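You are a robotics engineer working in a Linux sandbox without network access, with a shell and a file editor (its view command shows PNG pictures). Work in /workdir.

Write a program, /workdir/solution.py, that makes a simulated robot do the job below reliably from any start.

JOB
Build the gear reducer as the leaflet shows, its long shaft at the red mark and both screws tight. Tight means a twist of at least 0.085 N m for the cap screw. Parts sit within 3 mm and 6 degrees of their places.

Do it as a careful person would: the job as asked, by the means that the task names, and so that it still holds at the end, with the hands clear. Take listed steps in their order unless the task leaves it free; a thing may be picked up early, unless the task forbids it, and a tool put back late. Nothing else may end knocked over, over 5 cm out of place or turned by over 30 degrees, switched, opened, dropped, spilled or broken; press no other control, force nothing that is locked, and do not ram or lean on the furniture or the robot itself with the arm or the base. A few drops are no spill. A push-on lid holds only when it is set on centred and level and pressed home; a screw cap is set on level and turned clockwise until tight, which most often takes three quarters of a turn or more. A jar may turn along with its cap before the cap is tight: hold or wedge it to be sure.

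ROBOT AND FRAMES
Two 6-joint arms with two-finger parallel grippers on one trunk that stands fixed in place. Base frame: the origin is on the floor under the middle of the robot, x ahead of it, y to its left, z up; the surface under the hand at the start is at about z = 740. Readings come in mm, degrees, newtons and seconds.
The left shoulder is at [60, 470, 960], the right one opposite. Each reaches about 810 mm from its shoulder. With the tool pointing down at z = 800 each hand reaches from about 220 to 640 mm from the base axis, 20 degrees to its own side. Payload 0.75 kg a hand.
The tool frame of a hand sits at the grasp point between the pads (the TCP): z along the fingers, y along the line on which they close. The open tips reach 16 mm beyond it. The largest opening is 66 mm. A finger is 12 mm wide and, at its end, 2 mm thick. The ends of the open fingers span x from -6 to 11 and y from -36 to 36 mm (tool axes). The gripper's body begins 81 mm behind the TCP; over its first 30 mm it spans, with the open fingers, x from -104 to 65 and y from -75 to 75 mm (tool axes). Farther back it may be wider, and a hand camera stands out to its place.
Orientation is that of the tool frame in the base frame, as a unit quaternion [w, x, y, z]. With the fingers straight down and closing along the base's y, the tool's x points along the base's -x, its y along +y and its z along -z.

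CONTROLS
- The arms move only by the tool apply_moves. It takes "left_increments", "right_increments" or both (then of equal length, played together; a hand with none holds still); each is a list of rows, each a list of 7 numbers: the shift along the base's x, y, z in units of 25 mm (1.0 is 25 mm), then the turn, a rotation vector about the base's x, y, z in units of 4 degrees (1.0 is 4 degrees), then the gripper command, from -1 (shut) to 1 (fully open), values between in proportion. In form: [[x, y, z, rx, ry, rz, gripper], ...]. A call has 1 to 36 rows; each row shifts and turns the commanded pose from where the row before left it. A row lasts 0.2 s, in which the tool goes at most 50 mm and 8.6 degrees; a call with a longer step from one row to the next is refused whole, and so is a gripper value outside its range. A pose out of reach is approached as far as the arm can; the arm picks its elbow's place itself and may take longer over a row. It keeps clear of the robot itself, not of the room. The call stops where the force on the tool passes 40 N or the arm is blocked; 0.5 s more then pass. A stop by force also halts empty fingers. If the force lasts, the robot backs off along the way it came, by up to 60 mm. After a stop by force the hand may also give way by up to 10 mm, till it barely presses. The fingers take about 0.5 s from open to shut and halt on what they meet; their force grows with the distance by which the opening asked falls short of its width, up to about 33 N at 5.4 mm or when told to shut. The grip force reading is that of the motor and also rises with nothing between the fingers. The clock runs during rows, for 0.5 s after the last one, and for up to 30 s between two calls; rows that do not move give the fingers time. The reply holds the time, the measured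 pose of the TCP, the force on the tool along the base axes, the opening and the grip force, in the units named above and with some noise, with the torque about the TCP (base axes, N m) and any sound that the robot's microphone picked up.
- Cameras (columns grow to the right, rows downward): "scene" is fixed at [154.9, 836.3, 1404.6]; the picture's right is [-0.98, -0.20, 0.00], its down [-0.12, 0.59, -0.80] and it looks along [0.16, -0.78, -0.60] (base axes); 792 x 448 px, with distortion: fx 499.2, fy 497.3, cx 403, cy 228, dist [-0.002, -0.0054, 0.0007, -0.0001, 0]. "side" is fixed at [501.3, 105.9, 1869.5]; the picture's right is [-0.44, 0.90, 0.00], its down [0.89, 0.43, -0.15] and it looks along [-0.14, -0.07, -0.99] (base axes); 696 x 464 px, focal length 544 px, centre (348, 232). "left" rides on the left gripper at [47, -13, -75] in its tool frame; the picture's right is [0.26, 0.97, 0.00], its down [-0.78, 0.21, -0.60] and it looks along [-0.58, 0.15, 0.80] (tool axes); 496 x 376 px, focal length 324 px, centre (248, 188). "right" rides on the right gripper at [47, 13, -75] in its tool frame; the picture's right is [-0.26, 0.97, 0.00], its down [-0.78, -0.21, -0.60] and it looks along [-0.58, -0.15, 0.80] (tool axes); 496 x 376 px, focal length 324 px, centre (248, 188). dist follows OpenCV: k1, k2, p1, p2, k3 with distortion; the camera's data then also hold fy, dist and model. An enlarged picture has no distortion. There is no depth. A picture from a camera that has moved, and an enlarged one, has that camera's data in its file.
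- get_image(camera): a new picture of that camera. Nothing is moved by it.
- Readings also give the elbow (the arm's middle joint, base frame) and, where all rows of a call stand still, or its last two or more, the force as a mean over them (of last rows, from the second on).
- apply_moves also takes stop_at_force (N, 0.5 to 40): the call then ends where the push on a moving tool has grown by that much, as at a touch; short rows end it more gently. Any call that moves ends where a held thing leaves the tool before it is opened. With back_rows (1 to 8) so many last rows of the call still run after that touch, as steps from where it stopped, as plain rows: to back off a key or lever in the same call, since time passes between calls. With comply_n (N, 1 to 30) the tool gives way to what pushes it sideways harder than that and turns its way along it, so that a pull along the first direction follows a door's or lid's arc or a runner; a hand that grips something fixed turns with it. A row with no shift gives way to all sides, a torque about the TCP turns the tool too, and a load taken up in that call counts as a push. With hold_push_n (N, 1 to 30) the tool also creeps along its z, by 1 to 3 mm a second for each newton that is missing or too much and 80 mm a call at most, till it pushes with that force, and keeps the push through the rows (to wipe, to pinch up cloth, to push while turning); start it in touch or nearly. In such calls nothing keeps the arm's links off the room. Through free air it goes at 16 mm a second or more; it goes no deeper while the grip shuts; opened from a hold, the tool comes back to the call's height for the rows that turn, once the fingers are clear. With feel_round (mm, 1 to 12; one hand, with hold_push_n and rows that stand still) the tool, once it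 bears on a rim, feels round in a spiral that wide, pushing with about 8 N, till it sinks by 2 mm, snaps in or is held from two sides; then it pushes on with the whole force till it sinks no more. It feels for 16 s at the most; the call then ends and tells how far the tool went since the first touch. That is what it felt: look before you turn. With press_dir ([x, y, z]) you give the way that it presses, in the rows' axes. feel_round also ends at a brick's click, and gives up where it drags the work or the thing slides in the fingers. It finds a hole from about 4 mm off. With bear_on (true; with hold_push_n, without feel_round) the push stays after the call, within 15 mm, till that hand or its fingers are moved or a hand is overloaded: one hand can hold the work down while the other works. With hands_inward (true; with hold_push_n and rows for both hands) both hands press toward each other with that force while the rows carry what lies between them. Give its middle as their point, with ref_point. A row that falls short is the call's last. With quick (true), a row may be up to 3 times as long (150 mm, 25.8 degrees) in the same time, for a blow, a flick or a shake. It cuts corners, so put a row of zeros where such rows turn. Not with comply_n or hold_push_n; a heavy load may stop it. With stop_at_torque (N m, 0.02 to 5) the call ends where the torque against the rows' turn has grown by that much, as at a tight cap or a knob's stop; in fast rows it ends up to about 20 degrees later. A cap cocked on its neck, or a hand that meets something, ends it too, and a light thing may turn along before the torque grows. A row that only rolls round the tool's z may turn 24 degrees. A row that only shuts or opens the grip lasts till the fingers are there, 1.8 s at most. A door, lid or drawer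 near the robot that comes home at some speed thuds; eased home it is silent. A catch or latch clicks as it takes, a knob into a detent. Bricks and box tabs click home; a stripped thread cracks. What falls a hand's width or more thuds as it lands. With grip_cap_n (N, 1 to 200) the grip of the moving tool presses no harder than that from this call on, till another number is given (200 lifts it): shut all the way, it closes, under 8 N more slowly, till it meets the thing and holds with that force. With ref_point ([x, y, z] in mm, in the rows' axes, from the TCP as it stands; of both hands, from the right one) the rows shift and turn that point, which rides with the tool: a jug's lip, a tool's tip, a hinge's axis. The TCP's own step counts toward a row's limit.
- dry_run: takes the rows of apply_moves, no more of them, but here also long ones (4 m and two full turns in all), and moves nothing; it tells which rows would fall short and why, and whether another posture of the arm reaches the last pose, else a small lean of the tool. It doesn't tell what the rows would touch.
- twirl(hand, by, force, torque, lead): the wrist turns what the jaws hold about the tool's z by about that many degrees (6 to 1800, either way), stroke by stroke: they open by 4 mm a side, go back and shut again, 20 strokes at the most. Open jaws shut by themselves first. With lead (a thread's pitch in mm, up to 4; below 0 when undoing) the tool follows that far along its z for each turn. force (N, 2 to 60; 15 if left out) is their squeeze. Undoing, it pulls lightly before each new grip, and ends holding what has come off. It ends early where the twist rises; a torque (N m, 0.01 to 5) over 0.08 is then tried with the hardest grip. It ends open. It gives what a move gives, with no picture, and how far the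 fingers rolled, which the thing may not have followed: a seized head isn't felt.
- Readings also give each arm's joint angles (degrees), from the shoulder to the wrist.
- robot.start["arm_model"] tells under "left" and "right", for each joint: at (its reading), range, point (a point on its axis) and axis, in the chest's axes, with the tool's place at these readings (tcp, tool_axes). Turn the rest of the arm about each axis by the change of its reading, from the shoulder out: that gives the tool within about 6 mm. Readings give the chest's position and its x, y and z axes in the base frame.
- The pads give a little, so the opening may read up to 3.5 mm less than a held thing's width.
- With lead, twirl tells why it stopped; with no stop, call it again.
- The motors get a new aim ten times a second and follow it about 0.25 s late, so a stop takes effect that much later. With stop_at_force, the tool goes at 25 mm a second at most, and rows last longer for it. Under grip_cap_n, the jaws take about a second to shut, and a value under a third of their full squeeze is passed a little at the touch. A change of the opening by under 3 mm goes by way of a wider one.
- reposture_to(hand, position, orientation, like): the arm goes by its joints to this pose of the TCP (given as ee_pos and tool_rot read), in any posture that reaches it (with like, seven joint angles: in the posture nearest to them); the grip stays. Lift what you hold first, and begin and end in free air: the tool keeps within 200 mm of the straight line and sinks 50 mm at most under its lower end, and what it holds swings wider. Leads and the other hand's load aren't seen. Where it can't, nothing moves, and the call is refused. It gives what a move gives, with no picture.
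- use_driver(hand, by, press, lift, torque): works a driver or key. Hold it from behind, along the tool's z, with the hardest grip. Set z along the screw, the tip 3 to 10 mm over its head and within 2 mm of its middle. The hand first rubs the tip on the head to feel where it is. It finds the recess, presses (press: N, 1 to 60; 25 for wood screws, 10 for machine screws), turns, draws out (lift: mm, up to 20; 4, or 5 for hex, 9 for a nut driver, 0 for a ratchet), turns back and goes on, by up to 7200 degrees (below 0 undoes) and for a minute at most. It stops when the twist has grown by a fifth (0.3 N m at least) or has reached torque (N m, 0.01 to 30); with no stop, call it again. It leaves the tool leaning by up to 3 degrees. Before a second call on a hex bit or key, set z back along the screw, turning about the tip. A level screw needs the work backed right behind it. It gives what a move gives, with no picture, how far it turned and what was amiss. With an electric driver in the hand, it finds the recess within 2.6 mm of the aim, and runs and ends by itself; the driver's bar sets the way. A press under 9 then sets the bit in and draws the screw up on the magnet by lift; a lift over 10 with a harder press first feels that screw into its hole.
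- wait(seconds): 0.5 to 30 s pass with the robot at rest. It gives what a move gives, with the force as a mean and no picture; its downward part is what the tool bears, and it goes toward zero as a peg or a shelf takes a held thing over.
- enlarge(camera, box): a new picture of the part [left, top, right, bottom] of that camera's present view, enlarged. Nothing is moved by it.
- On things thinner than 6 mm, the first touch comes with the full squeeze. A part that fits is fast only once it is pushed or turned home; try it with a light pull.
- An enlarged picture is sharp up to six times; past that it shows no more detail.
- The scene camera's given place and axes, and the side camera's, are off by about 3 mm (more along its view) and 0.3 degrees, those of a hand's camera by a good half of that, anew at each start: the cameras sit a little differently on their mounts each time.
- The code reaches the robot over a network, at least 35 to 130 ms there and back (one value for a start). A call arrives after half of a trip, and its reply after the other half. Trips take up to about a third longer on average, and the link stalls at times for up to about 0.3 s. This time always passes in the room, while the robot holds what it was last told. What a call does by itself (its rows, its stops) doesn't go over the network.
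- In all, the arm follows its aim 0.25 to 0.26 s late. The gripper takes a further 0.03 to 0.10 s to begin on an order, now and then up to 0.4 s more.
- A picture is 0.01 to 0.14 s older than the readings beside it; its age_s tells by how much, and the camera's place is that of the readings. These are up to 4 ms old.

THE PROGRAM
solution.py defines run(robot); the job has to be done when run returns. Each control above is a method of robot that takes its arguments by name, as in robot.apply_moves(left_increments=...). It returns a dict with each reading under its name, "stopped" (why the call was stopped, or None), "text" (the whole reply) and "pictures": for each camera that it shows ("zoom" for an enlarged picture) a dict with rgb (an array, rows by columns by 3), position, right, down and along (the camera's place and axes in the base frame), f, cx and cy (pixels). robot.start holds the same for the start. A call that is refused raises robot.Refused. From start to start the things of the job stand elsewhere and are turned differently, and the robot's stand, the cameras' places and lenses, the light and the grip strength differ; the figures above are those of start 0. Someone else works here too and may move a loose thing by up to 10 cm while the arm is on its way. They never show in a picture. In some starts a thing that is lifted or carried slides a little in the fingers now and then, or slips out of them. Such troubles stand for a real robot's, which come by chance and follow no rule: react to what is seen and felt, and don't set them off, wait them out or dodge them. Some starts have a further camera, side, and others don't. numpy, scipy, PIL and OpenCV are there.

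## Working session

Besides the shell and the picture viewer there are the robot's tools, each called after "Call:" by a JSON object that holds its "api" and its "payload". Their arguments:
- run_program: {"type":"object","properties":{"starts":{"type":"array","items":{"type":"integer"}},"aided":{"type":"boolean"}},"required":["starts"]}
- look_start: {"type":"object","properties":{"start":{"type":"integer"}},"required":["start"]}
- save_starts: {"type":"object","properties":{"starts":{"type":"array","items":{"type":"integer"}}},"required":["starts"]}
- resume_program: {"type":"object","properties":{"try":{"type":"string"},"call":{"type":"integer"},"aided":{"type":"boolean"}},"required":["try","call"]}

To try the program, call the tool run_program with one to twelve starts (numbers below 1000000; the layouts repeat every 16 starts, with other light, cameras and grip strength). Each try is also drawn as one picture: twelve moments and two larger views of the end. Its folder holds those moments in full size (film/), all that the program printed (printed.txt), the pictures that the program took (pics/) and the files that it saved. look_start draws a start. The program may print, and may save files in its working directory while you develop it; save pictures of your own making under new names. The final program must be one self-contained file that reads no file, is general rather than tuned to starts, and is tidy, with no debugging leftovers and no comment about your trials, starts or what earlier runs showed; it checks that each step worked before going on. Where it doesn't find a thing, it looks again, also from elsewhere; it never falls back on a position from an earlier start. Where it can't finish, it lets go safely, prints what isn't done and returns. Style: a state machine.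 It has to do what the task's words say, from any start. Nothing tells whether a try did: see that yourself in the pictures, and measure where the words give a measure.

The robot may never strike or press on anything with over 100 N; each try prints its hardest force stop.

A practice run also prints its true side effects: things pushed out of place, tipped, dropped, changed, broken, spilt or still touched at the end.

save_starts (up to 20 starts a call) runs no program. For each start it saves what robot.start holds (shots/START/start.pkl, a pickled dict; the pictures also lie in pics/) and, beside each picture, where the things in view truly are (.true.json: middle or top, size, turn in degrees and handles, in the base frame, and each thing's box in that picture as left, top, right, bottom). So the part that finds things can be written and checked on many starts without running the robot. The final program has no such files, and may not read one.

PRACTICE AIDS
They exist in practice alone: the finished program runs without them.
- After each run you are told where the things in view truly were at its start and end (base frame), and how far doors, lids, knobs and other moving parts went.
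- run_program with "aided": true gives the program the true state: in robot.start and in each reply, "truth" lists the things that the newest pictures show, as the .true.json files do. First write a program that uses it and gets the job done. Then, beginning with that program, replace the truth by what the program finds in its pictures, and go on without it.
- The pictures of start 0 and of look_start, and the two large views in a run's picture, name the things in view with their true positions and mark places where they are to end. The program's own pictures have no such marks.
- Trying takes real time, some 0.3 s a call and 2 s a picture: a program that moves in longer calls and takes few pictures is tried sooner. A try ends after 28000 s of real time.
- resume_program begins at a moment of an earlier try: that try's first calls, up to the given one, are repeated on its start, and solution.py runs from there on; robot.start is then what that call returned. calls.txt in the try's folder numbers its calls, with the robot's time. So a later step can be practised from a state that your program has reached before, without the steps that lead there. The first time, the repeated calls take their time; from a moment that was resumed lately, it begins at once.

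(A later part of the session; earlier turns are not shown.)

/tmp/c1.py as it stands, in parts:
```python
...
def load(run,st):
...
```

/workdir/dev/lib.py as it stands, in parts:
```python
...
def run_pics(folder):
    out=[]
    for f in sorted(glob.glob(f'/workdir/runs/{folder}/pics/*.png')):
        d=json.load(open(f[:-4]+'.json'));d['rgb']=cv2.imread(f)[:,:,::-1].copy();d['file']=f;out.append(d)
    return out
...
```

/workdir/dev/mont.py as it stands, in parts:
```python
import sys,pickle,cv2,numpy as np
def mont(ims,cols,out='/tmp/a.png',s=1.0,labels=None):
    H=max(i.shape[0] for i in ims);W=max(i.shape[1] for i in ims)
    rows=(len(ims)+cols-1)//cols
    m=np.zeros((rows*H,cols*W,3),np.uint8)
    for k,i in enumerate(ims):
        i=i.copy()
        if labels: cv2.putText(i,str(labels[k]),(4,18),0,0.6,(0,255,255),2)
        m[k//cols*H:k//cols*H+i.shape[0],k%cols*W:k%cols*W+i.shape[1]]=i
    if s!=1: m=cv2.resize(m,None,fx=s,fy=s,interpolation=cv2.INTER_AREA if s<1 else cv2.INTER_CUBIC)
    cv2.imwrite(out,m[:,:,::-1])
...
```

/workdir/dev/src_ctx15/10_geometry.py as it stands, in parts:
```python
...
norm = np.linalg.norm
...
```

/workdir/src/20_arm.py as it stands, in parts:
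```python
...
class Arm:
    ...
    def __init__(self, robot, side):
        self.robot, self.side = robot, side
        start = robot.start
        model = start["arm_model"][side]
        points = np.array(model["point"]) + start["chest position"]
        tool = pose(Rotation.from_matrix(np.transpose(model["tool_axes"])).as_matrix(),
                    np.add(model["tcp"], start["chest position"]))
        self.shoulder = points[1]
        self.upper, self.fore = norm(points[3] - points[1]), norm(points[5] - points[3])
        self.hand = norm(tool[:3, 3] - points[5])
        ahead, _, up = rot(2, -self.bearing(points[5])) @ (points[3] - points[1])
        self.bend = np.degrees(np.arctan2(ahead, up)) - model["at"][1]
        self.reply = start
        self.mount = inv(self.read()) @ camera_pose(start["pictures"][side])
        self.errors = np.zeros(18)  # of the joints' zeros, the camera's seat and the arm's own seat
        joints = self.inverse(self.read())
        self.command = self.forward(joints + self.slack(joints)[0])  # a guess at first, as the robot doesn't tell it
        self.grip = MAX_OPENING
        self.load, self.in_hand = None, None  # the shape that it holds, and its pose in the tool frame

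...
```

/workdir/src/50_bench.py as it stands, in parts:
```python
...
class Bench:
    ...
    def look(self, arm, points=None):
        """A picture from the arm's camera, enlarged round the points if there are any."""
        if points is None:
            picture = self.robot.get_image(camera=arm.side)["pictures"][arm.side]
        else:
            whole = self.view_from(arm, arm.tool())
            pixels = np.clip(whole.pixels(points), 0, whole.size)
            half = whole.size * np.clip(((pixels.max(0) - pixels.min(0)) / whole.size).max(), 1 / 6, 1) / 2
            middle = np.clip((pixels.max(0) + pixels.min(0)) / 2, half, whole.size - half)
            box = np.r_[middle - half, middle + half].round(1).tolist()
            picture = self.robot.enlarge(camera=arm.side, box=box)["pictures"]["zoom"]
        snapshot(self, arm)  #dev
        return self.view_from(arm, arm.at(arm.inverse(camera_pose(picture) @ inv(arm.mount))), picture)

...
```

Call:
{"api": "run_program", "payload": {"starts": [256,257,258,259,260,261,262,263,264,265,266,267], "aided": false}}

```text
start 256: the program ran to its end; ended at 1380 s after 884 calls; force stops 0; side effects: none; picture: runs/028_start256/film.png
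truly, at the start (base frame, mm): reducer base middle [397.0, 48.0, 786.0], turned -92.0 degrees; flanged housing middle [269.0, 377.0, 751.0], turned 168.0 degrees; ball bearing middle [337.0, 408.0, 746.0], turned -133.0 degrees; long shaft middle [476.0, 334.0, 795.0], turned -95.0 degrees; flanged housing middle [241.0, 300.0, 750.0], turned 171.0 degrees; ball bearing middle [492.0, 135.0, 746.0], turned -131.0 degrees; short shaft middle [470.0, 275.0, 786.0], turned -95.0 degrees; flanged housing middle [331.0, 264.0, 751.0], turned 75.0 degrees; ball bearing middle [486.0, 191.0, 746.0], turned 55.0 degrees; stepped shaft middle [481.0, 394.0, 786.0], turned -95.0 degrees; small gear middle [280.0, -126.0, 751.0], turned -110.0 degrees; large gear middle [266.0, -237.0, 751.0], turned 5.0 degrees; small gear middle [424.0, -251.0, 751.0], turned -36.0 degrees; large gear middle [327.0, -361.0, 751.0], turned 73.0 degrees; bridge bar middle [280.0, 50.0, 757.0], turned -97.0 degrees; hand wheel middle [535.0, -365.0, 751.0], turned 106.0 degrees
truly, at the end (base frame, mm): reducer base middle [397.0, 48.0, 786.0], turned -92.0 degrees; flanged housing middle [395.0, -12.0, 765.0], turned -2.0 degrees; ball bearing middle [397.0, 48.0, 774.0], turned -166.0 degrees; long shaft middle [399.0, 108.0, 813.0], turned -135.0 degrees; flanged housing middle [397.0, 48.0, 764.0], turned 177.0 degrees; ball bearing middle [395.0, -12.0, 774.0], turned -154.0 degrees; short shaft middle [397.0, 48.0, 804.0], turned -149.0 degrees; flanged housing middle [400.0, 107.0, 765.0], turned -3.0 degrees; ball bearing middle [400.0, 108.0, 774.0], turned 27.0 degrees; stepped shaft middle [395.0, -12.0, 804.0], turned -137.0 degrees; small gear middle [400.0, 108.0, 794.0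], turned -75.0 degrees; large gear middle [397.0, 48.0, 794.0], turned 91.0 degrees; small gear middle [397.0, 48.0, 816.0], turned 31.0 degrees; large gear middle [395.0, -12.0, 816.0], turned 104.0 degrees; bridge bar middle [397.0, 48.0, 837.0], turned -92.0 degrees; hand wheel middle [399.0, 108.0, 859.0], turned 104.0 degrees
Setback with 16 steps to go: the bearing doesn't sit in its place
Setback with 16 steps to go: the bearing doesn't sit in its place
Setback with 16 steps to go: the bearing wasn't caught
Setback with 16 steps to go: the bearing has moved
Setback with 16 steps to go: the bearing wasn't caught
Setback with 16 steps to go: the bearing has moved
Setback with 15 steps to go: the bearing slipped from the fingers
The reducer is built and both screws are tight.

start 257: the program ran to its end; ended at 1751 s after 1129 calls; force stops 0; side effects: none; picture: runs/028_start257/film.png
truly, at the start (base frame, mm): reducer base middle [565.0, 29.0, 786.0], turned 90.0 degrees; flanged housing middle [442.0, 368.0, 751.0], turned -48.0 degrees; ball bearing middle [367.0, 218.0, 746.0], turned -102.0 degrees; long shaft middle [620.0, 324.0, 795.0], turned -96.0 degrees; flanged housing middle [347.0, 442.0, 750.0], turned 46.0 degrees; ball bearing middle [549.0, 500.0, 746.0], turned -101.0 degrees; short shaft middle [613.0, 264.0, 786.0], turned -96.0 degrees; flanged housing middle [478.0, 226.0, 751.0], turned -88.0 degrees; ball bearing middle [588.0, 399.0, 754.0], turned 70.0 degrees; stepped shaft middle [626.0, 383.0, 786.0], turned -96.0 degrees; small gear middle [514.0, -163.0, 751.0], turned -58.0 degrees; large gear middle [363.0, -219.0, 751.0], turned 3.0 degrees; small gear middle [473.0, -261.0, 751.0], turned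 31.0 degrees; large gear middle [433.0, -389.0, 751.0], turned -115.0 degrees; bridge bar middle [393.0, -26.0, 757.0], turned -93.0 degrees; hand wheel middle [650.0, -474.0, 751.0], turned 131.0 degrees
truly, at the end (base frame, mm): reducer base middle [564.0, 30.0, 786.0], turned 91.0 degrees; flanged housing middle [566.0, -30.0, 765.0], turned 1.0 degrees; ball bearing middle [564.0, 30.0, 774.0], turned -49.0 degrees; long shaft middle [565.0, -30.0, 813.0], turned -82.0 degrees; flanged housing middle [564.0, 30.0, 764.0], turned 1.0 degrees; short shaft middle [565.0, 30.0, 804.0], turned -128.0 degrees; flanged housing middle [564.0, 89.0, 765.0], turned 1.0 degrees; ball bearing middle [564.0, 89.0, 774.0], turned 62.0 degrees; stepped shaft middle [564.0, 89.0, 804.0], turned -127.0 degrees; small gear middle [565.0, 30.0, 816.0], turned -5.0 degrees; large gear middle [564.0, 89.0, 816.0], turned 53.0 degrees; small gear middle [565.0, -30.0, 794.0], turned -19.0 degrees; large gear middle [565.0, 30.0, 794.0], turned 176.0 degrees; bridge bar middle [564.0, 30.0, 837.0], turned -89.0 degrees; hand wheel middle [565.0, -30.0, 859.0], turned 158.0 degrees; cap screw middle [566.0, -88.0, 827.0], turned -113.0 degrees
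Setback with 7 steps to go: the large gear isn't where it was
Setback with 5 steps to go: the screw has swivelled in the fingers
The reducer is built and both screws are tight.

start 258: the program ran to its end; ended at 1328 s after 844 calls; force stops 0; side effects: none; picture: runs/028_start258/film.png
truly, at the start (base frame, mm): reducer base middle [443.0, 34.0, 786.0], turned -95.0 degrees; flanged housing middle [369.0, 520.0, 751.0], turned -1.0 degrees; ball bearing middle [352.0, 424.0, 746.0], turned 176.0 degrees; long shaft middle [488.0, 293.0, 795.0], turned -87.0 degrees; flanged housing middle [281.0, 414.0, 750.0], turned -116.0 degrees; ball bearing middle [641.0, 300.0, 746.0], turned -18.0 degrees; short shaft middle [492.0, 233.0, 786.0], turned -87.0 degrees; flanged housing middle [329.0, 294.0, 751.0], turned 179.0 degrees; ball bearing middle [546.0, 125.0, 746.0], turned 62.0 degrees; stepped shaft middle [485.0, 353.0, 786.0], turned -87.0 degrees; small gear middle [407.0, -207.0, 751.0], turned 103.0 degrees; large gear middle [304.0, -212.0, 751.0], turned -80.0 degrees; small gear middle [420.0, -287.0, 751.0], turned -126.0 degrees; large gear middle [327.0, -475.0, 751.0], turned -87.0 degrees; bridge bar middle [318.0, 112.0, 757.0], turned -96.0 degrees; hand wheel middle [258.0, -357.0, 751.0], turned -121.0 degrees
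truly, at the end (base frame, mm): reducer base middle [442.0, 33.0, 786.0], turned -96.0 degrees; flanged housing middle [436.0, -27.0, 765.0], turned -6.0 degrees; long shaft middle [448.0, 93.0, 813.0], turned -93.0 degrees; flanged housing middle [442.0, 33.0, 764.0], turned -6.0 degrees; ball bearing middle [436.0, -27.0, 774.0], turned -56.0 degrees; short shaft middle [442.0, 33.0, 804.0], turned -94.0 degrees; flanged housing middle [448.0, 93.0, 765.0], turned 174.0 degrees; ball bearing middle [442.0, 32.0, 774.0], turned 57.0 degrees; stepped shaft middle [436.0, -27.0, 804.0], turned -153.0 degrees; small gear middle [448.0, 93.0, 794.0], turned -156.0 degrees; large gear middle [442.0, 33.0, 794.0], turned 22.0 degrees; small gear middle [442.0, 33.0, 816.0], turned -151.0 degrees; large gear middle [436.0, -27.0, 816.0], turned -30.0 degrees; bridge bar middle [442.0, 33.0, 837.0], turned -96.0 degrees; hand wheel middle [448.0, 93.0, 859.0], turned -33.0 degrees; cap screw middle [454.0, 150.0, 827.0], turned -72.0 degrees
Setback with 16 steps to go: the bearing doesn't sit in its place
Setback with 7 steps to go: the right hand met something on its way
The reducer is built and both screws are tight.

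start 259: the program ran to its end; ended at 1930 s after 1516 calls; force stops 0; side effects: none; picture: runs/028_start259/film.png
truly, at the start (base frame, mm): reducer base middle [522.0, -6.0, 786.0], turned -104.0 degrees; flanged housing middle [333.0, 271.0, 751.0], turned 170.0 degrees; ball bearing middle [392.0, 208.0, 746.0], turned -99.0 degrees; long shaft middle [548.0, 247.0, 795.0], turned -90.0 degrees; flanged housing middle [494.0, 412.0, 750.0], turned 77.0 degrees; ball bearing middle [297.0, 383.0, 746.0], turned -24.0 degrees; short shaft middle [547.0, 187.0, 786.0], turned -90.0 degrees; flanged housing middle [355.0, 129.0, 751.0], turned -80.0 degrees; ball bearing middle [416.0, 285.0, 746.0], turned 105.0 degrees; stepped shaft middle [548.0, 307.0, 786.0], turned -90.0 degrees; small gear middle [435.0, -223.0, 751.0], turned -123.0 degrees; large gear middle [313.0, -284.0, 751.0], turned 8.0 degrees; small gear middle [439.0, -327.0, 751.0], turned -150.0 degrees; large gear middle [343.0, -436.0, 751.0], turned 82.0 degrees; bridge bar middle [345.0, -87.0, 757.0], turned -86.0 degrees; hand wheel middle [508.0, -438.0, 751.0], turned 77.0 degrees
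truly, at the end (base frame, mm): reducer base middle [522.0, -6.0, 786.0], turned -104.0 degrees; flanged housing middle [507.0, -64.0, 765.0], turned 166.0 degrees; ball bearing middle [537.0, 52.0, 774.0], turned -50.0 degrees; long shaft middle [537.0, 52.0, 813.0], turned -133.0 degrees; flanged housing middle [522.0, -6.0, 764.0], turned -14.0 degrees; ball bearing middle [508.0, -64.0, 774.0], turned -46.0 degrees; short shaft middle [522.0, -7.0, 805.0], turned -136.0 degrees; flanged housing middle [537.0, 52.0, 765.0], turned -14.0 degrees; ball bearing middle [523.0, -7.0, 774.0], turned 141.0 degrees; stepped shaft middle [507.0, -64.0, 804.0], turned -168.0 degrees; small gear middle [537.0, 52.0, 794.0], turned -75.0 degrees; large gear middle [522.0, -7.0, 794.0], turned -16.0 degrees; small gear middle [522.0, -6.0, 816.0], turned -72.0 degrees; large gear middle [507.0, -64.0, 816.0], turned 73.0 degrees; bridge bar middle [521.0, -6.0, 837.0], turned 76.0 degrees; hand wheel middle [508.0, -438.0, 751.0], turned 77.0 degrees
Setback with 6 steps to go: the bridge bar slipped from the fingers
Setback with 6 steps to go: the bridge bar has swivelled in the fingers
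Setback with 6 steps to go: the bridge bar can't be seated with this grip
Setback with 6 steps to go: the bridge bar doesn't sit in its place
Setback with 6 steps to go: the bridge bar has moved
Setback with 5 steps to go: the screw has swivelled in the fingers
Setback with 5 steps to go: the screw doesn't sit in its place
Setback with 5 steps to go: the screw isn't where it was
Setback with 5 steps to go: the screw hangs 20 mm above its place
Setback with 4 steps to go: the screw can't be reached
Setback with 4 steps to go: the screw can't be reached
Setback with 4 steps to go: the screw can't be reached
Setback with 4 steps to go: the screw doesn't sit in its place
Setback with 4 steps to go: the screw isn't where it was
Setback with 4 steps to go: the screw can't be reached
Setback with 4 steps to go: the screw can't be reached
Setback with 4 steps to go: the screw can't be reached
Setback with 4 steps to go: the screw can't be reached
Setback with 4 steps to go: the screw can't be reached
Setback with 4 steps to go: the screw can't be reached
Setback with 4 steps to go: the screw can't be reached
Setback with 4 steps to go: the screw can't be reached
Setback with 4 steps to go: the screw can't be reached
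Setback with 4 steps to go: the screw can't be reached
Giving up: the screw can't be reached
Not done: seating a screw, +118 mm along the base; tightening the screw -118 mm along the base; tightening the screw +118 mm along the base; seating a hand wheel, -60 mm along the base

start 260: the program ran to its end; ended at 3028 s after 1920 calls; force stops 0; side effects: none; picture: runs/028_start260/film.png
truly, at the start (base frame, mm): reducer base middle [556.0, 66.0, 786.0], turned -70.0 degrees; flanged housing middle [368.0, 412.0, 751.0], turned 166.0 degrees; ball bearing middle [436.0, 90.0, 746.0], turned 0.0 degrees; long shaft middle [575.0, 350.0, 795.0], turned -90.0 degrees; flanged housing middle [667.0, 464.0, 750.0], turned 14.0 degrees; ball bearing middle [706.0, 220.0, 746.0], turned 84.0 degrees; short shaft middle [575.0, 290.0, 786.0], turned -90.0 degrees; flanged housing middle [413.0, 271.0, 751.0], turned -12.0 degrees; ball bearing middle [413.0, 350.0, 746.0], turned 165.0 degrees; stepped shaft middle [575.0, 410.0, 786.0], turned -90.0 degrees; small gear middle [506.0, -167.0, 751.0], turned -41.0 degrees; large gear middle [391.0, -185.0, 751.0], turned -77.0 degrees; small gear middle [455.0, -291.0, 751.0], turned -77.0 degrees; large gear middle [429.0, -394.0, 751.0], turned -54.0 degrees; bridge bar middle [375.0, 56.0, 757.0], turned -96.0 degrees; hand wheel middle [552.0, -328.0, 751.0], turned -153.0 degrees
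truly, at the end (base frame, mm): reducer base middle [549.0, 62.0, 786.0], turned -72.0 degrees; flanged housing middle [567.0, 5.0, 765.0], turned -163.0 degrees; ball bearing middle [531.0, 120.0, 774.0], turned 4.0 degrees; long shaft middle [531.0, 120.0, 813.0], turned -146.0 degrees; flanged housing middle [550.0, 62.0, 764.0], turned 18.0 degrees; ball bearing middle [567.0, 5.0, 774.0], turned 44.0 degrees; short shaft middle [549.0, 62.0, 804.0], turned -140.0 degrees; flanged housing middle [531.0, 120.0, 765.0], turned 18.0 degrees; ball bearing middle [549.0, 62.0, 774.0], turned -160.0 degrees; stepped shaft middle [567.0, 5.0, 804.0], turned -69.0 degrees; small gear middle [549.0, 62.0, 816.0], turned -18.0 degrees; large gear middle [549.0, 62.0, 794.0], turned -17.0 degrees; small gear middle [531.0, 120.0, 794.0], turned -83.0 degrees; large gear middle [567.0, 5.0, 816.0], turned 50.0 degrees; bridge bar middle [549.0, 62.0, 837.0], turned -73.0 degrees; hand wheel middle [531.0, 120.0, 859.0], turned -86.0 degrees
Setback with 19 steps to go: the pictures of the base don't agree
Setback with 19 steps to go: the pictures of the base don't agree
Setback with 19 steps to go: the pictures of the base don't agree
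Setback with 19 steps to go: the pictures of the base don't agree
Setback with 19 steps to go: the pictures of the base don't agree
Setback with 19 steps to go: the pictures of the base don't agree
Setback with 19 steps to go: the pictures of the base don't agree
Setback with 19 steps to go: the pictures of the base don't agree
Setback with 14 steps to go: the bearing hangs 9 mm above its place
Setback with 6 steps to go: the left hand met something on its way
Setback with 6 steps to go: the bridge bar can't be seated with this grip
Setback with 5 steps to go: the screw has swivelled in the fingers
Setback with 4 steps to go: the screw has swivelled in the fingers
Setback with 4 steps to go: the screw can't be seated with this grip
Setback with 4 steps to go: the screw hangs 20 mm above its place
Setback with 4 steps to go: the screw hangs 18 mm above its place
Setback with 4 steps to go: the screw hangs 19 mm above its place
Setback with 1 steps to go: the hand wheel hangs 12 mm above its place
The reducer is built and both screws are tight.

start 261: the program ran to its end; ended at 1833 s after 1188 calls; force stops 0; side effects: none; picture: runs/028_start261/film.png
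truly, at the start (base frame, mm): reducer base middle [530.0, 35.0, 786.0], turned -75.0 degrees; flanged housing middle [357.0, 308.0, 751.0], turned 108.0 degrees; ball bearing middle [321.0, 77.0, 746.0], turned -121.0 degrees; long shaft middle [571.0, 291.0, 795.0], turned -87.0 degrees; flanged housing middle [457.0, 483.0, 750.0], turned -110.0 degrees; ball bearing middle [375.0, 430.0, 746.0], turned -164.0 degrees; short shaft middle [574.0, 231.0, 786.0], turned -87.0 degrees; flanged housing middle [383.0, 189.0, 751.0], turned -173.0 degrees; ball bearing middle [632.0, 318.0, 746.0], turned 17.0 degrees; stepped shaft middle [568.0, 351.0, 786.0], turned -87.0 degrees; small gear middle [505.0, -204.0, 751.0], turned -80.0 degrees; large gear middle [373.0, -221.0, 751.0], turned -50.0 degrees; small gear middle [504.0, -305.0, 751.0], turned -43.0 degrees; large gear middle [495.0, -507.0, 751.0], turned -58.0 degrees; bridge bar middle [397.0, 2.0, 757.0], turned -87.0 degrees; hand wheel middle [340.0, -327.0, 751.0], turned -91.0 degrees
truly, at the end (base frame, mm): reducer base middle [527.0, 33.0, 786.0], turned -76.0 degrees; flanged housing middle [540.0, -26.0, 765.0], turned 14.0 degrees; ball bearing middle [513.0, 91.0, 774.0], turned -104.0 degrees; long shaft middle [512.0, 91.0, 813.0], turned -122.0 degrees; flanged housing middle [526.0, 32.0, 764.0], turned -166.0 degrees; short shaft middle [526.0, 32.0, 804.0], turned -130.0 degrees; flanged housing middle [513.0, 91.0, 765.0], turned -166.0 degrees; ball bearing middle [540.0, -26.0, 774.0], turned -99.0 degrees; stepped shaft middle [540.0, -26.0, 804.0], turned -66.0 degrees; small gear middle [526.0, 32.0, 816.0], turned -73.0 degrees; large gear middle [540.0, -26.0, 816.0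], turned -66.0 degrees; small gear middle [512.0, 91.0, 794.0], turned -6.0 degrees; large gear middle [526.0, 32.0, 794.0], turned 46.0 degrees; bridge bar middle [527.0, 32.0, 837.0], turned -77.0 degrees; hand wheel middle [512.0, 91.0, 859.0], turned 58.0 degrees; cap screw middle [499.0, 148.0, 827.0], turned -85.0 degrees
Setback with 19 steps to go: the blue housing isn't where it was
Setback with 12 steps to go: the left hand met something on its way
Setback with 7 steps to go: the large gear doesn't sit in its place
Setback with 1 steps to go: the hand wheel hangs 15 mm above its place
Setback with 1 steps to go: the hand wheel has swivelled in the fingers
Setback with 1 steps to go: the hand wheel can't be seated with this grip
The reducer is built and both screws are tight.

start 262: the program ran to its end; ended at 1827 s after 1084 calls; force stops 0; side effects: none; picture: runs/028_start262/film.png
truly, at the start (base frame, mm): reducer base middle [469.0, -54.0, 786.0], turned -92.0 degrees; flanged housing middle [225.0, 320.0, 751.0], turned 53.0 degrees; ball bearing middle [516.0, 256.0, 746.0], turned 74.0 degrees; long shaft middle [412.0, 232.0, 795.0], turned -97.0 degrees; flanged housing middle [278.0, 486.0, 750.0], turned 56.0 degrees; ball bearing middle [608.0, 268.0, 746.0], turned -48.0 degrees; short shaft middle [404.0, 172.0, 786.0], turned -97.0 degrees; flanged housing middle [328.0, -111.0, 751.0], turned 112.0 degrees; ball bearing middle [582.0, 346.0, 746.0], turned -92.0 degrees; stepped shaft middle [420.0, 291.0, 786.0], turned -97.0 degrees; small gear middle [369.0, -198.0, 751.0], turned 173.0 degrees; large gear middle [250.0, -264.0, 751.0], turned -114.0 degrees; small gear middle [354.0, -268.0, 751.0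], turned -43.0 degrees; large gear middle [335.0, -431.0, 751.0], turned 8.0 degrees; bridge bar middle [219.0, -5.0, 757.0], turned -96.0 degrees; hand wheel middle [205.0, -402.0, 751.0], turned -53.0 degrees
truly, at the end (base frame, mm): reducer base middle [469.0, -54.0, 786.0], turned -91.0 degrees; flanged housing middle [467.0, -113.0, 765.0], turned -1.0 degrees; ball bearing middle [468.0, -54.0, 774.0], turned 22.0 degrees; long shaft middle [470.0, 6.0, 813.0], turned 159.0 degrees; flanged housing middle [469.0, -54.0, 764.0], turned -1.0 degrees; ball bearing middle [467.0, -113.0, 774.0], turned -107.0 degrees; short shaft middle [468.0, -54.0, 804.0], turned -75.0 degrees; flanged housing middle [470.0, 7.0, 765.0], turned 179.0 degrees; stepped shaft middle [468.0, -113.0, 804.0], turned -169.0 degrees; small gear middle [470.0, 6.0, 794.0], turned 103.0 degrees; large gear middle [468.0, -54.0, 794.0], turned -132.0 degrees; small gear middle [468.0, -54.0, 816.0], turned -19.0 degrees; large gear middle [468.0, -113.0, 816.0], turned 68.0 degrees; bridge bar middle [468.0, -54.0, 837.0], turned -91.0 degrees; hand wheel middle [470.0, 6.0, 859.0], turned 159.0 degrees; cap screw middle [471.0, 64.0, 827.0], turned -80.0 degrees
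Setback with 19 steps to go: the blue housing isn't where it was
Setback with 6 steps to go: the right hand met something on its way
Setback with 6 steps to go: the bridge bar can't be seated with this grip
Setback with 5 steps to go: the screw can't be seated with this grip
Setback with 4 steps to go: the screw has swivelled in the fingers
Setback with 4 steps to go: the screw doesn't sit in its place
Setback with 4 steps to go: the screw isn't where it was
The reducer is built and both screws are tight.

start 263: the program ran to its end; ended at 2053 s after 1211 calls; force stops 0; side effects: none; picture: runs/028_start263/film.png
truly, at the start (base frame, mm): reducer base middle [507.0, -132.0, 786.0], turned 90.0 degrees; flanged housing middle [267.0, 112.0, 751.0], turned 13.0 degrees; ball bearing middle [520.0, 127.0, 746.0], turned -33.0 degrees; long shaft middle [435.0, 177.0, 795.0], turned -84.0 degrees; flanged housing middle [420.0, 364.0, 750.0], turned -14.0 degrees; ball bearing middle [580.0, 66.0, 746.0], turned 87.0 degrees; short shaft middle [441.0, 117.0, 786.0], turned -84.0 degrees; flanged housing middle [239.0, 33.0, 751.0], turned -161.0 degrees; ball bearing middle [422.0, -9.0, 746.0], turned 74.0 degrees; stepped shaft middle [428.0, 236.0, 786.0], turned -84.0 degrees; small gear middle [441.0, -321.0, 751.0], turned -81.0 degrees; large gear middle [263.0, -368.0, 751.0], turned -144.0 degrees; small gear middle [371.0, -407.0, 751.0], turned -61.0 degrees; large gear middle [292.0, -540.0, 751.0], turned -99.0 degrees; bridge bar middle [327.0, -132.0, 757.0], turned -84.0 degrees; hand wheel middle [560.0, -388.0, 751.0], turned -27.0 degrees
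truly, at the end (base frame, mm): reducer base middle [507.0, -131.0, 786.0], turned 91.0 degrees; flanged housing middle [507.0, -71.0, 765.0], turned 1.0 degrees; ball bearing middle [507.0, -131.0, 774.0], turned -104.0 degrees; long shaft middle [507.0, -191.0, 813.0], turned -165.0 degrees; flanged housing middle [507.0, -131.0, 764.0], turned 1.0 degrees; ball bearing middle [506.0, -71.0, 774.0], turned 45.0 degrees; short shaft middle [507.0, -131.0, 804.0], turned -91.0 degrees; flanged housing middle [507.0, -191.0, 765.0], turned -180.0 degrees; ball bearing middle [507.0, -191.0, 774.0], turned 41.0 degrees; stepped shaft middle [506.0, -71.0, 804.0], turned -101.0 degrees; small gear middle [507.0, -191.0, 794.0], turned -101.0 degrees; large gear middle [506.0, -71.0, 816.0], turned 15.0 degrees; small gear middle [507.0, -131.0, 816.0], turned -34.0 degrees; large gear middle [507.0, -131.0, 794.0], turned -27.0 degrees; bridge bar middle [507.0, -131.0, 837.0], turned -90.0 degrees; hand wheel middle [507.0, -191.0, 859.0], turned -45.0 degrees
Setback with 4 steps to go: the screw hangs 20 mm above its place
Setback with 2 steps to go: the screw's head wasn't caught
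Setback with 1 steps to go: the hand wheel hangs 14 mm above its place
Setback with 1 steps to go: the hand wheel has swivelled in the fingers
Setback with 1 steps to go: the hand wheel can't be seated with this grip
The reducer is built and both screws are tight.

start 264: the program ran to its end; ended at 1682 s after 1088 calls; force stops 0; side effects: none; picture: runs/028_start264/film.png
truly, at the start (base frame, mm): reducer base middle [488.0, 41.0, 786.0], turned -94.0 degrees; flanged housing middle [364.0, 438.0, 751.0], turned 70.0 degrees; ball bearing middle [304.0, 338.0, 746.0], turned 110.0 degrees; long shaft middle [542.0, 387.0, 795.0], turned -89.0 degrees; flanged housing middle [283.0, 446.0, 750.0], turned -92.0 degrees; ball bearing middle [598.0, 171.0, 746.0], turned 8.0 degrees; short shaft middle [543.0, 327.0, 786.0], turned -89.0 degrees; flanged housing middle [398.0, 339.0, 751.0], turned -74.0 degrees; ball bearing middle [561.0, 253.0, 746.0], turned -78.0 degrees; stepped shaft middle [541.0, 447.0, 786.0], turned -89.0 degrees; small gear middle [508.0, -194.0, 751.0], turned -91.0 degrees; large gear middle [335.0, -139.0, 751.0], turned -41.0 degrees; small gear middle [355.0, -244.0, 751.0], turned -27.0 degrees; large gear middle [392.0, -426.0, 751.0], turned -113.0 degrees; bridge bar middle [317.0, 67.0, 757.0], turned -90.0 degrees; hand wheel middle [573.0, -364.0, 751.0], turned 97.0 degrees
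truly, at the end (base frame, mm): reducer base middle [486.0, 41.0, 786.0], turned -94.0 degrees; flanged housing middle [490.0, 101.0, 765.0], turned -4.0 degrees; ball bearing middle [481.0, -19.0, 774.0], turned -4.0 degrees; long shaft middle [490.0, 101.0, 813.0], turned -134.0 degrees; flanged housing middle [486.0, 41.0, 764.0], turned -4.0 degrees; ball bearing middle [485.0, 41.0, 774.0], turned -5.0 degrees; short shaft middle [485.0, 41.0, 804.0], turned -125.0 degrees; flanged housing middle [482.0, -19.0, 765.0], turned 176.0 degrees; ball bearing middle [490.0, 101.0, 774.0], turned -113.0 degrees; stepped shaft middle [481.0, -19.0, 804.0], turned -130.0 degrees; small gear middle [485.0, 41.0, 816.0], turned -123.0 degrees; large gear middle [485.0, 41.0, 794.0], turned -63.0 degrees; small gear middle [490.0, 101.0, 794.0], turned 49.0 degrees; large gear middle [481.0, -19.0, 816.0], turned -129.0 degrees; bridge bar middle [486.0, 41.0, 837.0], turned -94.0 degrees; hand wheel middle [490.0, 101.0, 859.0], turned 165.0 degrees
Setback with 19 steps to go: the blue housing isn't where it was
Setback with 5 steps to go: the screw isn't where it was
Setback with 5 steps to go: the screw isn't where it was
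Setback with 5 steps to go: the screw can't be reached
Setback with 5 steps to go: the screw has moved
Setback with 4 steps to go: the screw can't be reached
Setback with 4 steps to go: the screw can't be reached
Setback with 4 steps to go: the screw can't be reached
Setback with 4 steps to go: the screw can't be reached
Setback with 4 steps to go: the screw can't be reached
Setback with 4 steps to go: the screw can't be reached
Setback with 4 steps to go: the screw can't be reached
Setback with 4 steps to go: the screw can't be reached
Setback with 4 steps to go: the screw can't be reached
Setback with 4 steps to go: the screw can't be reached
Setback with 4 steps to go: the screw can't be reached
Setback with 4 steps to go: the screw can't be reached
Setback with 4 steps to go: the screw can't be reached
Setback with 4 steps to go: the screw can't be reached
Setback with 2 steps to go: the screw's head wasn't caught
The reducer is built and both screws are tight.

start 265: the program ran to its end; ended at 1916 s after 1215 calls; force stops 0; side effects: none; picture: runs/028_start265/film.png
truly, at the start (base frame, mm): reducer base middle [459.0, -141.0, 786.0], turned 59.0 degrees; flanged housing middle [303.0, 105.0, 751.0], turned -139.0 degrees; ball bearing middle [272.0, 307.0, 746.0], turned 7.0 degrees; long shaft middle [498.0, 131.0, 795.0], turned -83.0 degrees; flanged housing middle [259.0, 198.0, 750.0], turned 1.0 degrees; ball bearing middle [570.0, 146.0, 746.0], turned -159.0 degrees; short shaft middle [506.0, 71.0, 786.0], turned -83.0 degrees; flanged housing middle [268.0, 11.0, 751.0], turned -15.0 degrees; ball bearing middle [410.0, 299.0, 746.0], turned -70.0 degrees; stepped shaft middle [490.0, 190.0, 786.0], turned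 -83.0 degrees; small gear middle [406.0, -365.0, 751.0], turned -57.0 degrees; large gear middle [277.0, -370.0, 751.0], turned -66.0 degrees; small gear middle [368.0, -468.0, 751.0], turned -102.0 degrees; large gear middle [261.0, -565.0, 751.0], turned -58.0 degrees; bridge bar middle [258.0, -169.0, 757.0], turned -95.0 degrees; hand wheel middle [445.0, -510.0, 751.0], turned -162.0 degrees
truly, at the end (base frame, mm): reducer base middle [459.0, -139.0, 786.0], turned 58.0 degrees; flanged housing middle [491.0, -88.0, 765.0], turned 149.0 degrees; ball bearing middle [460.0, -139.0, 774.0], turned -2.0 degrees; long shaft middle [428.0, -190.0, 813.0], turned -128.0 degrees; flanged housing middle [459.0, -139.0, 764.0], turned -32.0 degrees; ball bearing middle [491.0, -87.0, 774.0], turned 101.0 degrees; short shaft middle [460.0, -139.0, 804.0], turned -76.0 degrees; flanged housing middle [428.0, -190.0, 765.0], turned -32.0 degrees; ball bearing middle [428.0, -190.0, 774.0], turned -115.0 degrees; stepped shaft middle [491.0, -87.0, 804.0], turned -103.0 degrees; small gear middle [428.0, -190.0, 794.0], turned -65.0 degrees; large gear middle [460.0, -139.0, 794.0], turned -12.0 degrees; small gear middle [460.0, -139.0, 816.0], turned -76.0 degrees; large gear middle [491.0, -87.0, 816.0], turned -102.0 degrees; bridge bar middle [460.0, -139.0, 837.0], turned -122.0 degrees; hand wheel middle [428.0, -190.0, 859.0], turned -128.0 degrees
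Setback with 18 steps to go: the green housing isn't where it was
Setback with 16 steps to go: the bearing doesn't sit in its place
Setback with 16 steps to go: the bearing doesn't sit in its place
Setback with 16 steps to go: the bearing has moved
Setback with 15 steps to go: the bearing hangs 5 mm above its place
Setback with 14 steps to go: the bearing doesn't sit in its place
The reducer is built and both screws are tight.

start 266: the program ran to its end; ended at 1426 s after 906 calls; force stops 0; side effects: none; picture: runs/028_start266/film.png
truly, at the start (base frame, mm): reducer base middle [436.0, 84.0, 786.0], turned -82.0 degrees; flanged housing middle [286.0, 361.0, 751.0], turned -14.0 degrees; ball bearing middle [326.0, 266.0, 746.0], turned -75.0 degrees; long shaft middle [475.0, 350.0, 795.0], turned -90.0 degrees; flanged housing middle [563.0, 437.0, 750.0], turned 20.0 degrees; ball bearing middle [259.0, 520.0, 746.0], turned 65.0 degrees; short shaft middle [475.0, 290.0, 786.0], turned -90.0 degrees; flanged housing middle [254.0, 249.0, 751.0], turned -155.0 degrees; ball bearing middle [546.0, 156.0, 746.0], turned 109.0 degrees; stepped shaft middle [475.0, 410.0, 786.0], turned -90.0 degrees; small gear middle [405.0, -102.0, 751.0], turned -62.0 degrees; large gear middle [302.0, -176.0, 751.0], turned 169.0 degrees; small gear middle [445.0, -261.0, 751.0], turned -92.0 degrees; large gear middle [295.0, -295.0, 751.0], turned -16.0 degrees; bridge bar middle [248.0, 41.0, 757.0], turned -87.0 degrees; hand wheel middle [365.0, -438.0, 751.0], turned 134.0 degrees
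truly, at the end (base frame, mm): reducer base middle [436.0, 84.0, 786.0], turned -82.0 degrees; flanged housing middle [445.0, 25.0, 765.0], turned -172.0 degrees; ball bearing middle [428.0, 143.0, 774.0], turned -56.0 degrees; long shaft middle [428.0, 143.0, 813.0], turned -135.0 degrees; flanged housing middle [436.0, 84.0, 764.0], turned 8.0 degrees; ball bearing middle [445.0, 25.0, 774.0], turned -119.0 degrees; short shaft middle [436.0, 84.0, 804.0], turned -139.0 degrees; flanged housing middle [428.0, 143.0, 765.0], turned -172.0 degrees; ball bearing middle [436.0, 84.0, 774.0], turned 101.0 degrees; stepped shaft middle [445.0, 25.0, 804.0], turned -138.0 degrees; small gear middle [428.0, 143.0, 794.0], turned -15.0 degrees; large gear middle [436.0, 84.0, 794.0], turned -139.0 degrees; small gear middle [436.0, 84.0, 816.0], turned -22.0 degrees; large gear middle [445.0, 25.0, 816.0], turned -79.0 degrees; bridge bar middle [436.0, 84.0, 837.0], turned -82.0 degrees; hand wheel middle [428.0, 143.0, 859.0], turned -139.0 degrees
The reducer is built and both screws are tight.

start 267: the program ran to its end; ended at 1432 s after 894 calls; force stops 0; side effects: none; picture: runs/028_start267/film.png
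truly, at the start (base frame, mm): reducer base middle [416.0, -136.0, 786.0], turned -90.0 degrees; flanged housing middle [499.0, 330.0, 751.0], turned -18.0 degrees; ball bearing middle [523.0, 49.0, 746.0], turned 12.0 degrees; long shaft middle [412.0, 139.0, 795.0], turned -110.0 degrees; flanged housing middle [245.0, 182.0, 750.0], turned -24.0 degrees; ball bearing middle [529.0, -15.0, 746.0], turned -60.0 degrees; short shaft middle [391.0, 83.0, 786.0], turned -110.0 degrees; flanged housing middle [588.0, 190.0, 751.0], turned 47.0 degrees; ball bearing middle [221.0, 44.0, 746.0], turned 177.0 degrees; stepped shaft middle [432.0, 196.0, 786.0], turned -110.0 degrees; small gear middle [482.0, -339.0, 751.0], turned -46.0 degrees; large gear middle [261.0, -369.0, 751.0], turned -178.0 degrees; small gear middle [410.0, -435.0, 751.0], turned 24.0 degrees; large gear middle [316.0, -517.0, 751.0], turned 76.0 degrees; bridge bar middle [272.0, -148.0, 757.0], turned -103.0 degrees; hand wheel middle [469.0, -600.0, 751.0], turned -124.0 degrees
truly, at the end (base frame, mm): reducer base middle [415.0, -137.0, 786.0], turned -90.0 degrees; flanged housing middle [416.0, -77.0, 765.0], turned 180.0 degrees; ball bearing middle [416.0, -196.0, 774.0], turned -47.0 degrees; long shaft middle [416.0, -77.0, 813.0], turned -81.0 degrees; flanged housing middle [415.0, -136.0, 764.0], turned 0.0 degrees; ball bearing middle [415.0, -136.0, 774.0], turned -21.0 degrees; short shaft middle [416.0, -136.0, 804.0], turned -91.0 degrees; flanged housing middle [416.0, -196.0, 765.0], turned 180.0 degrees; ball bearing middle [416.0, -77.0, 774.0], turned 53.0 degrees; stepped shaft middle [416.0, -197.0, 804.0], turned -163.0 degrees; small gear middle [416.0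, -77.0, 794.0], turned -20.0 degrees; large gear middle [416.0, -197.0, 816.0], turned -165.0 degrees; small gear middle [416.0, -137.0, 816.0], turned 89.0 degrees; large gear middle [416.0, -137.0, 794.0], turned 149.0 degrees; bridge bar middle [416.0, -137.0, 837.0], turned -90.0 degrees; hand wheel middle [416.0, -77.0, 859.0], turned -21.0 degrees
The reducer is built and both screws are tight.
```

```bash
cd /workdir; ls runs/028_start264/film; python3 -c "
import cv2
for f in ['runs/028_start264/film.png']+__import__('glob').glob('runs/028_start264/film/*')[:20]: print(f,cv2.imread(f).shape if f.endswith('png') else '')"
```

```text
00_0s.png
01_52s.png
02_101s.png
03_169s.png
04_263s.png
05_408s.png
06_558s.png
07_728s.png
08_906s.png
09_1121s.png
10_1381s.png
11_1682s.png
runs/028_start264/film.png (1000, 1280, 3)
runs/028_start264/film/09_1121s.png (400, 640, 3)
runs/028_start264/film/11_1682s.png (400, 640, 3)
runs/028_start264/film/08_906s.png (400, 640, 3)
runs/028_start264/film/02_101s.png (400, 640, 3)
runs/028_start264/film/03_169s.png (400, 640, 3)
runs/028_start264/film/00_0s.png (400, 640, 3)
runs/028_start264/film/04_263s.png (400, 640, 3)
runs/028_start264/film/07_728s.png (400, 640, 3)
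runs/028_start264/film/01_52s.png (400, 640, 3)
runs/028_start264/film/05_408s.png (400, 640, 3)
runs/028_start264/film/06_558s.png (400, 640, 3)
runs/028_start264/film/10_1381s.png (400, 640, 3)
```

View /workdir/runs/028_start264/film.png

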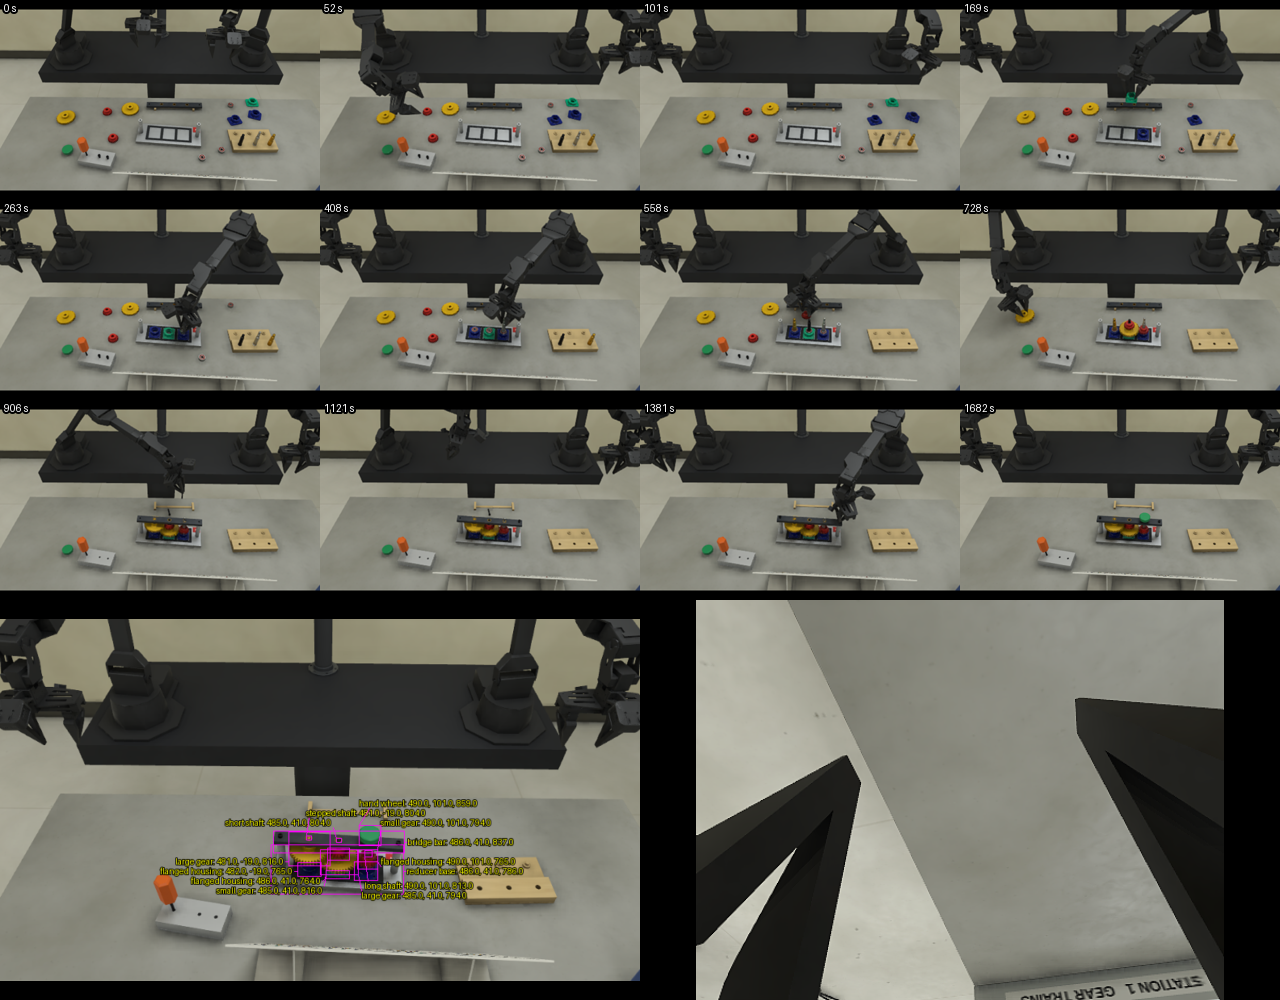

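```bash
cd /workdir; cat > dev/ends.py <<'E'
"""ends.py batch: for each try, the end frame and the last close-up of each run of tightening strokes"""
import sys,glob,cv2,json,numpy as np
rows=[]
for d in sorted(glob.glob(f'/workdir/runs/{sys.argv[1]}_start*')):
    C=[l.split() for l in open(d+'/calls.txt')];kind=''.join('e' if c[3]=='enlarge' else 'g' if c[3]=='get_image' else 'm' for c in C)
    F={int(f.split('/')[-1].split('_')[0]):f for f in glob.glob(d+'/pics/*.png') if '/000_' not in f};N=sorted(F)
    E=[i for i,k in enumerate(kind) if k!='m'];assert len(E)==len(N),(len(E),len(N))
    P=[np.array(json.load(open(F[n][:-4]+'.json'))['position']) for n in N]
    runs=[];k=0
    while k<len(N):
        j=k
        while j+1<len(N) and np.linalg.norm(P[j+1]-P[j])<9 and 4<=E[j+1]-E[j]<=10: j+=1
        if j-k>=4 and k>len(N)//2: runs.append((j,j-k))
        k=j+1
    end=cv2.imread(sorted(glob.glob(d+'/film/*'))[-1])[150:370,130:510];end=cv2.resize(end,(330,190));cv2.putText(end,d[-3:],(4,18),0,.6,(0,0,255),2)
    ims=[]
    for j,n in (runs[-2:]+[(None,0)]*2)[:2]:
        im=np.zeros((190,230,3),np.uint8) if j is None else cv2.resize((255*(cv2.imread(F[N[j]])/255)**.6).astype(np.uint8),(230,190),interpolation=cv2.INTER_AREA)
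        cv2.putText(im,str(n),(4,18),0,.6,(0,0,255),2);ims.append(im)
    rows.append(np.hstack([end]+ims));print(d[-3:],runs)
rows+=[rows[0]*0]*(len(rows)%2)
cv2.imwrite('/tmp/a.png',np.vstack([np.hstack(rows[i:i+2]) for i in range(0,len(rows),2)]))
E
python3 dev/ends.py 028
```

```text
256 [(249, 8), (259, 7)]
257 [(267, 21), (290, 16)]
258 [(231, 7), (243, 8)]
259 [(529, 10)]
260 [(382, 5), (419, 6), (443, 12), (460, 10), (466, 5), (471, 4), (493, 7), (546, 49)]
261 [(260, 8), (282, 18)]
262 [(306, 7), (319, 9)]
263 [(254, 10), (278, 7), (302, 20)]
264 [(374, 8), (388, 5)]
265 [(291, 8), (309, 10), (334, 22)]
266 [(206, 4), (222, 5), (237, 8), (248, 8)]
267 [(239, 7), (252, 9)]
```

View /tmp/a.png

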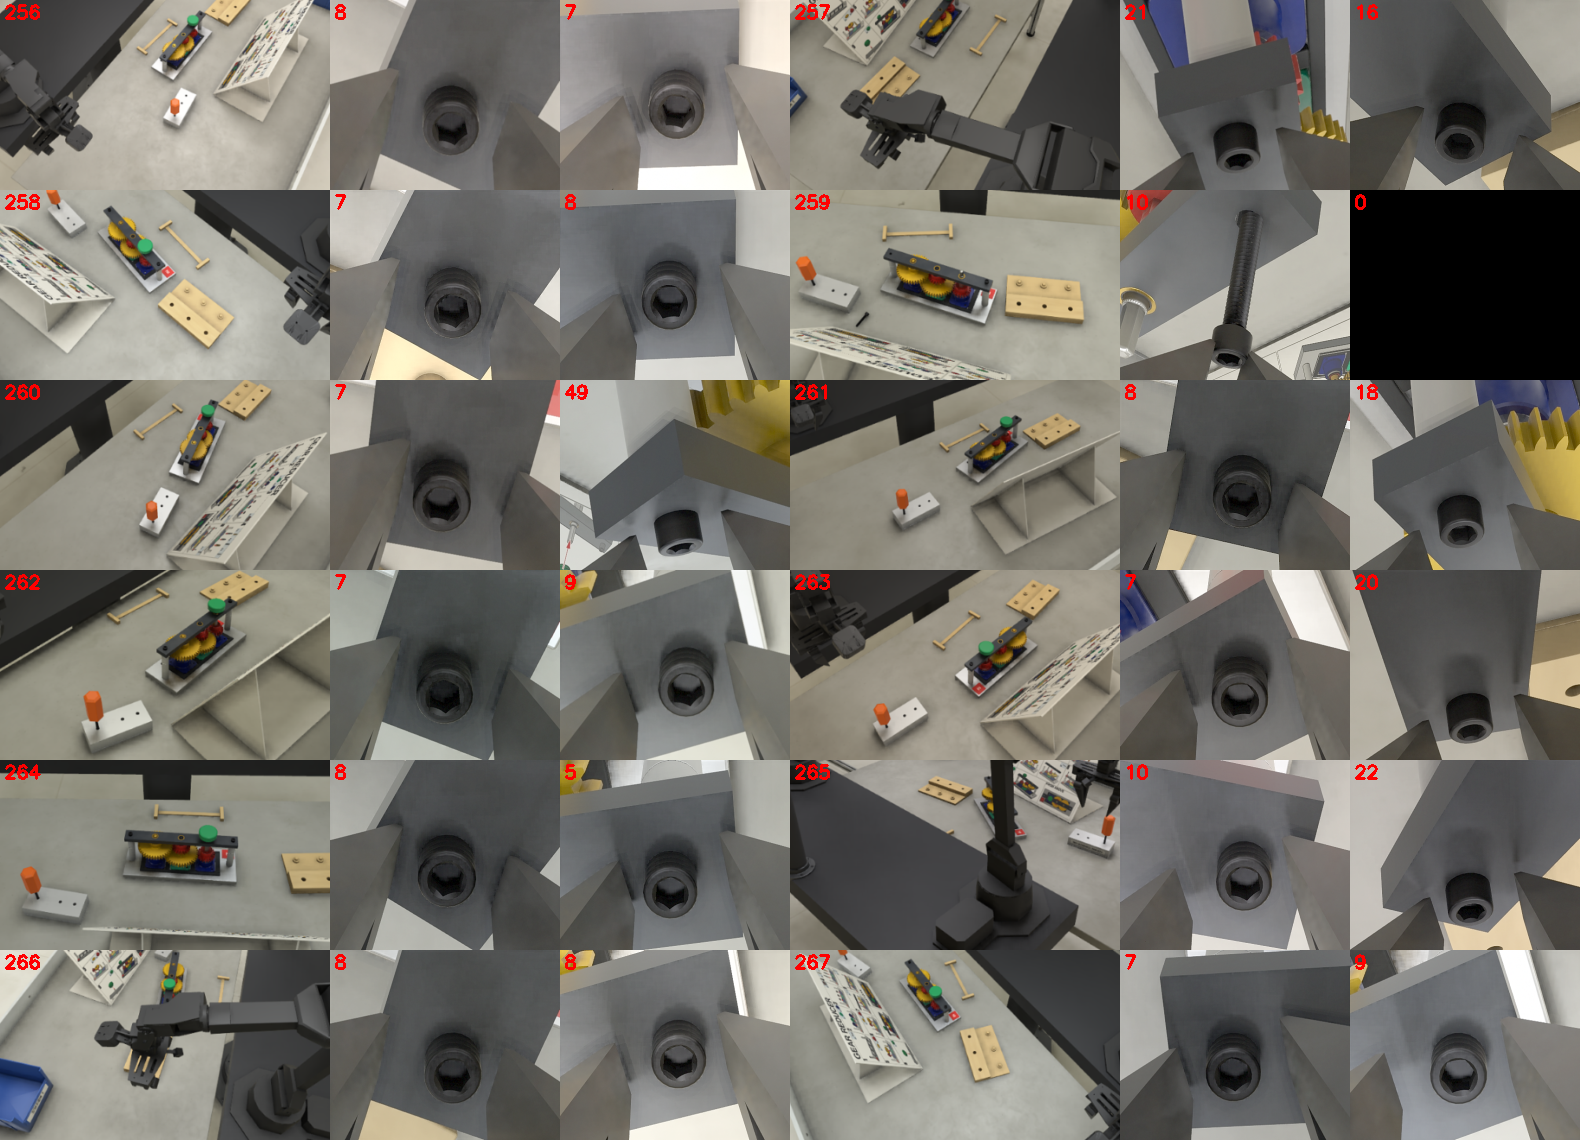

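Call:
{"api": "save_starts", "payload": {"starts": [256,258,259,260,262,264,265]}}

```text
shots/256: start.pkl, pics/000_scene.true.json, pics/000_right.true.json, pics/000_left.true.json, pics/000_side.true.json
shots/258: start.pkl, pics/000_scene.true.json, pics/000_right.true.json, pics/000_left.true.json, pics/000_side.true.json
shots/259: start.pkl, pics/000_scene.true.json, pics/000_right.true.json, pics/000_left.true.json, pics/000_side.true.json
shots/260: start.pkl, pics/000_scene.true.json, pics/000_right.true.json, pics/000_left.true.json, pics/000_side.true.json
shots/262: start.pkl, pics/000_scene.true.json, pics/000_right.true.json, pics/000_left.true.json, pics/000_side.true.json
shots/264: start.pkl, pics/000_scene.true.json, pics/000_right.true.json, pics/000_left.true.json, pics/000_side.true.json
shots/265: start.pkl, pics/000_scene.true.json, pics/000_right.true.json, pics/000_left.true.json, pics/000_side.true.json
```

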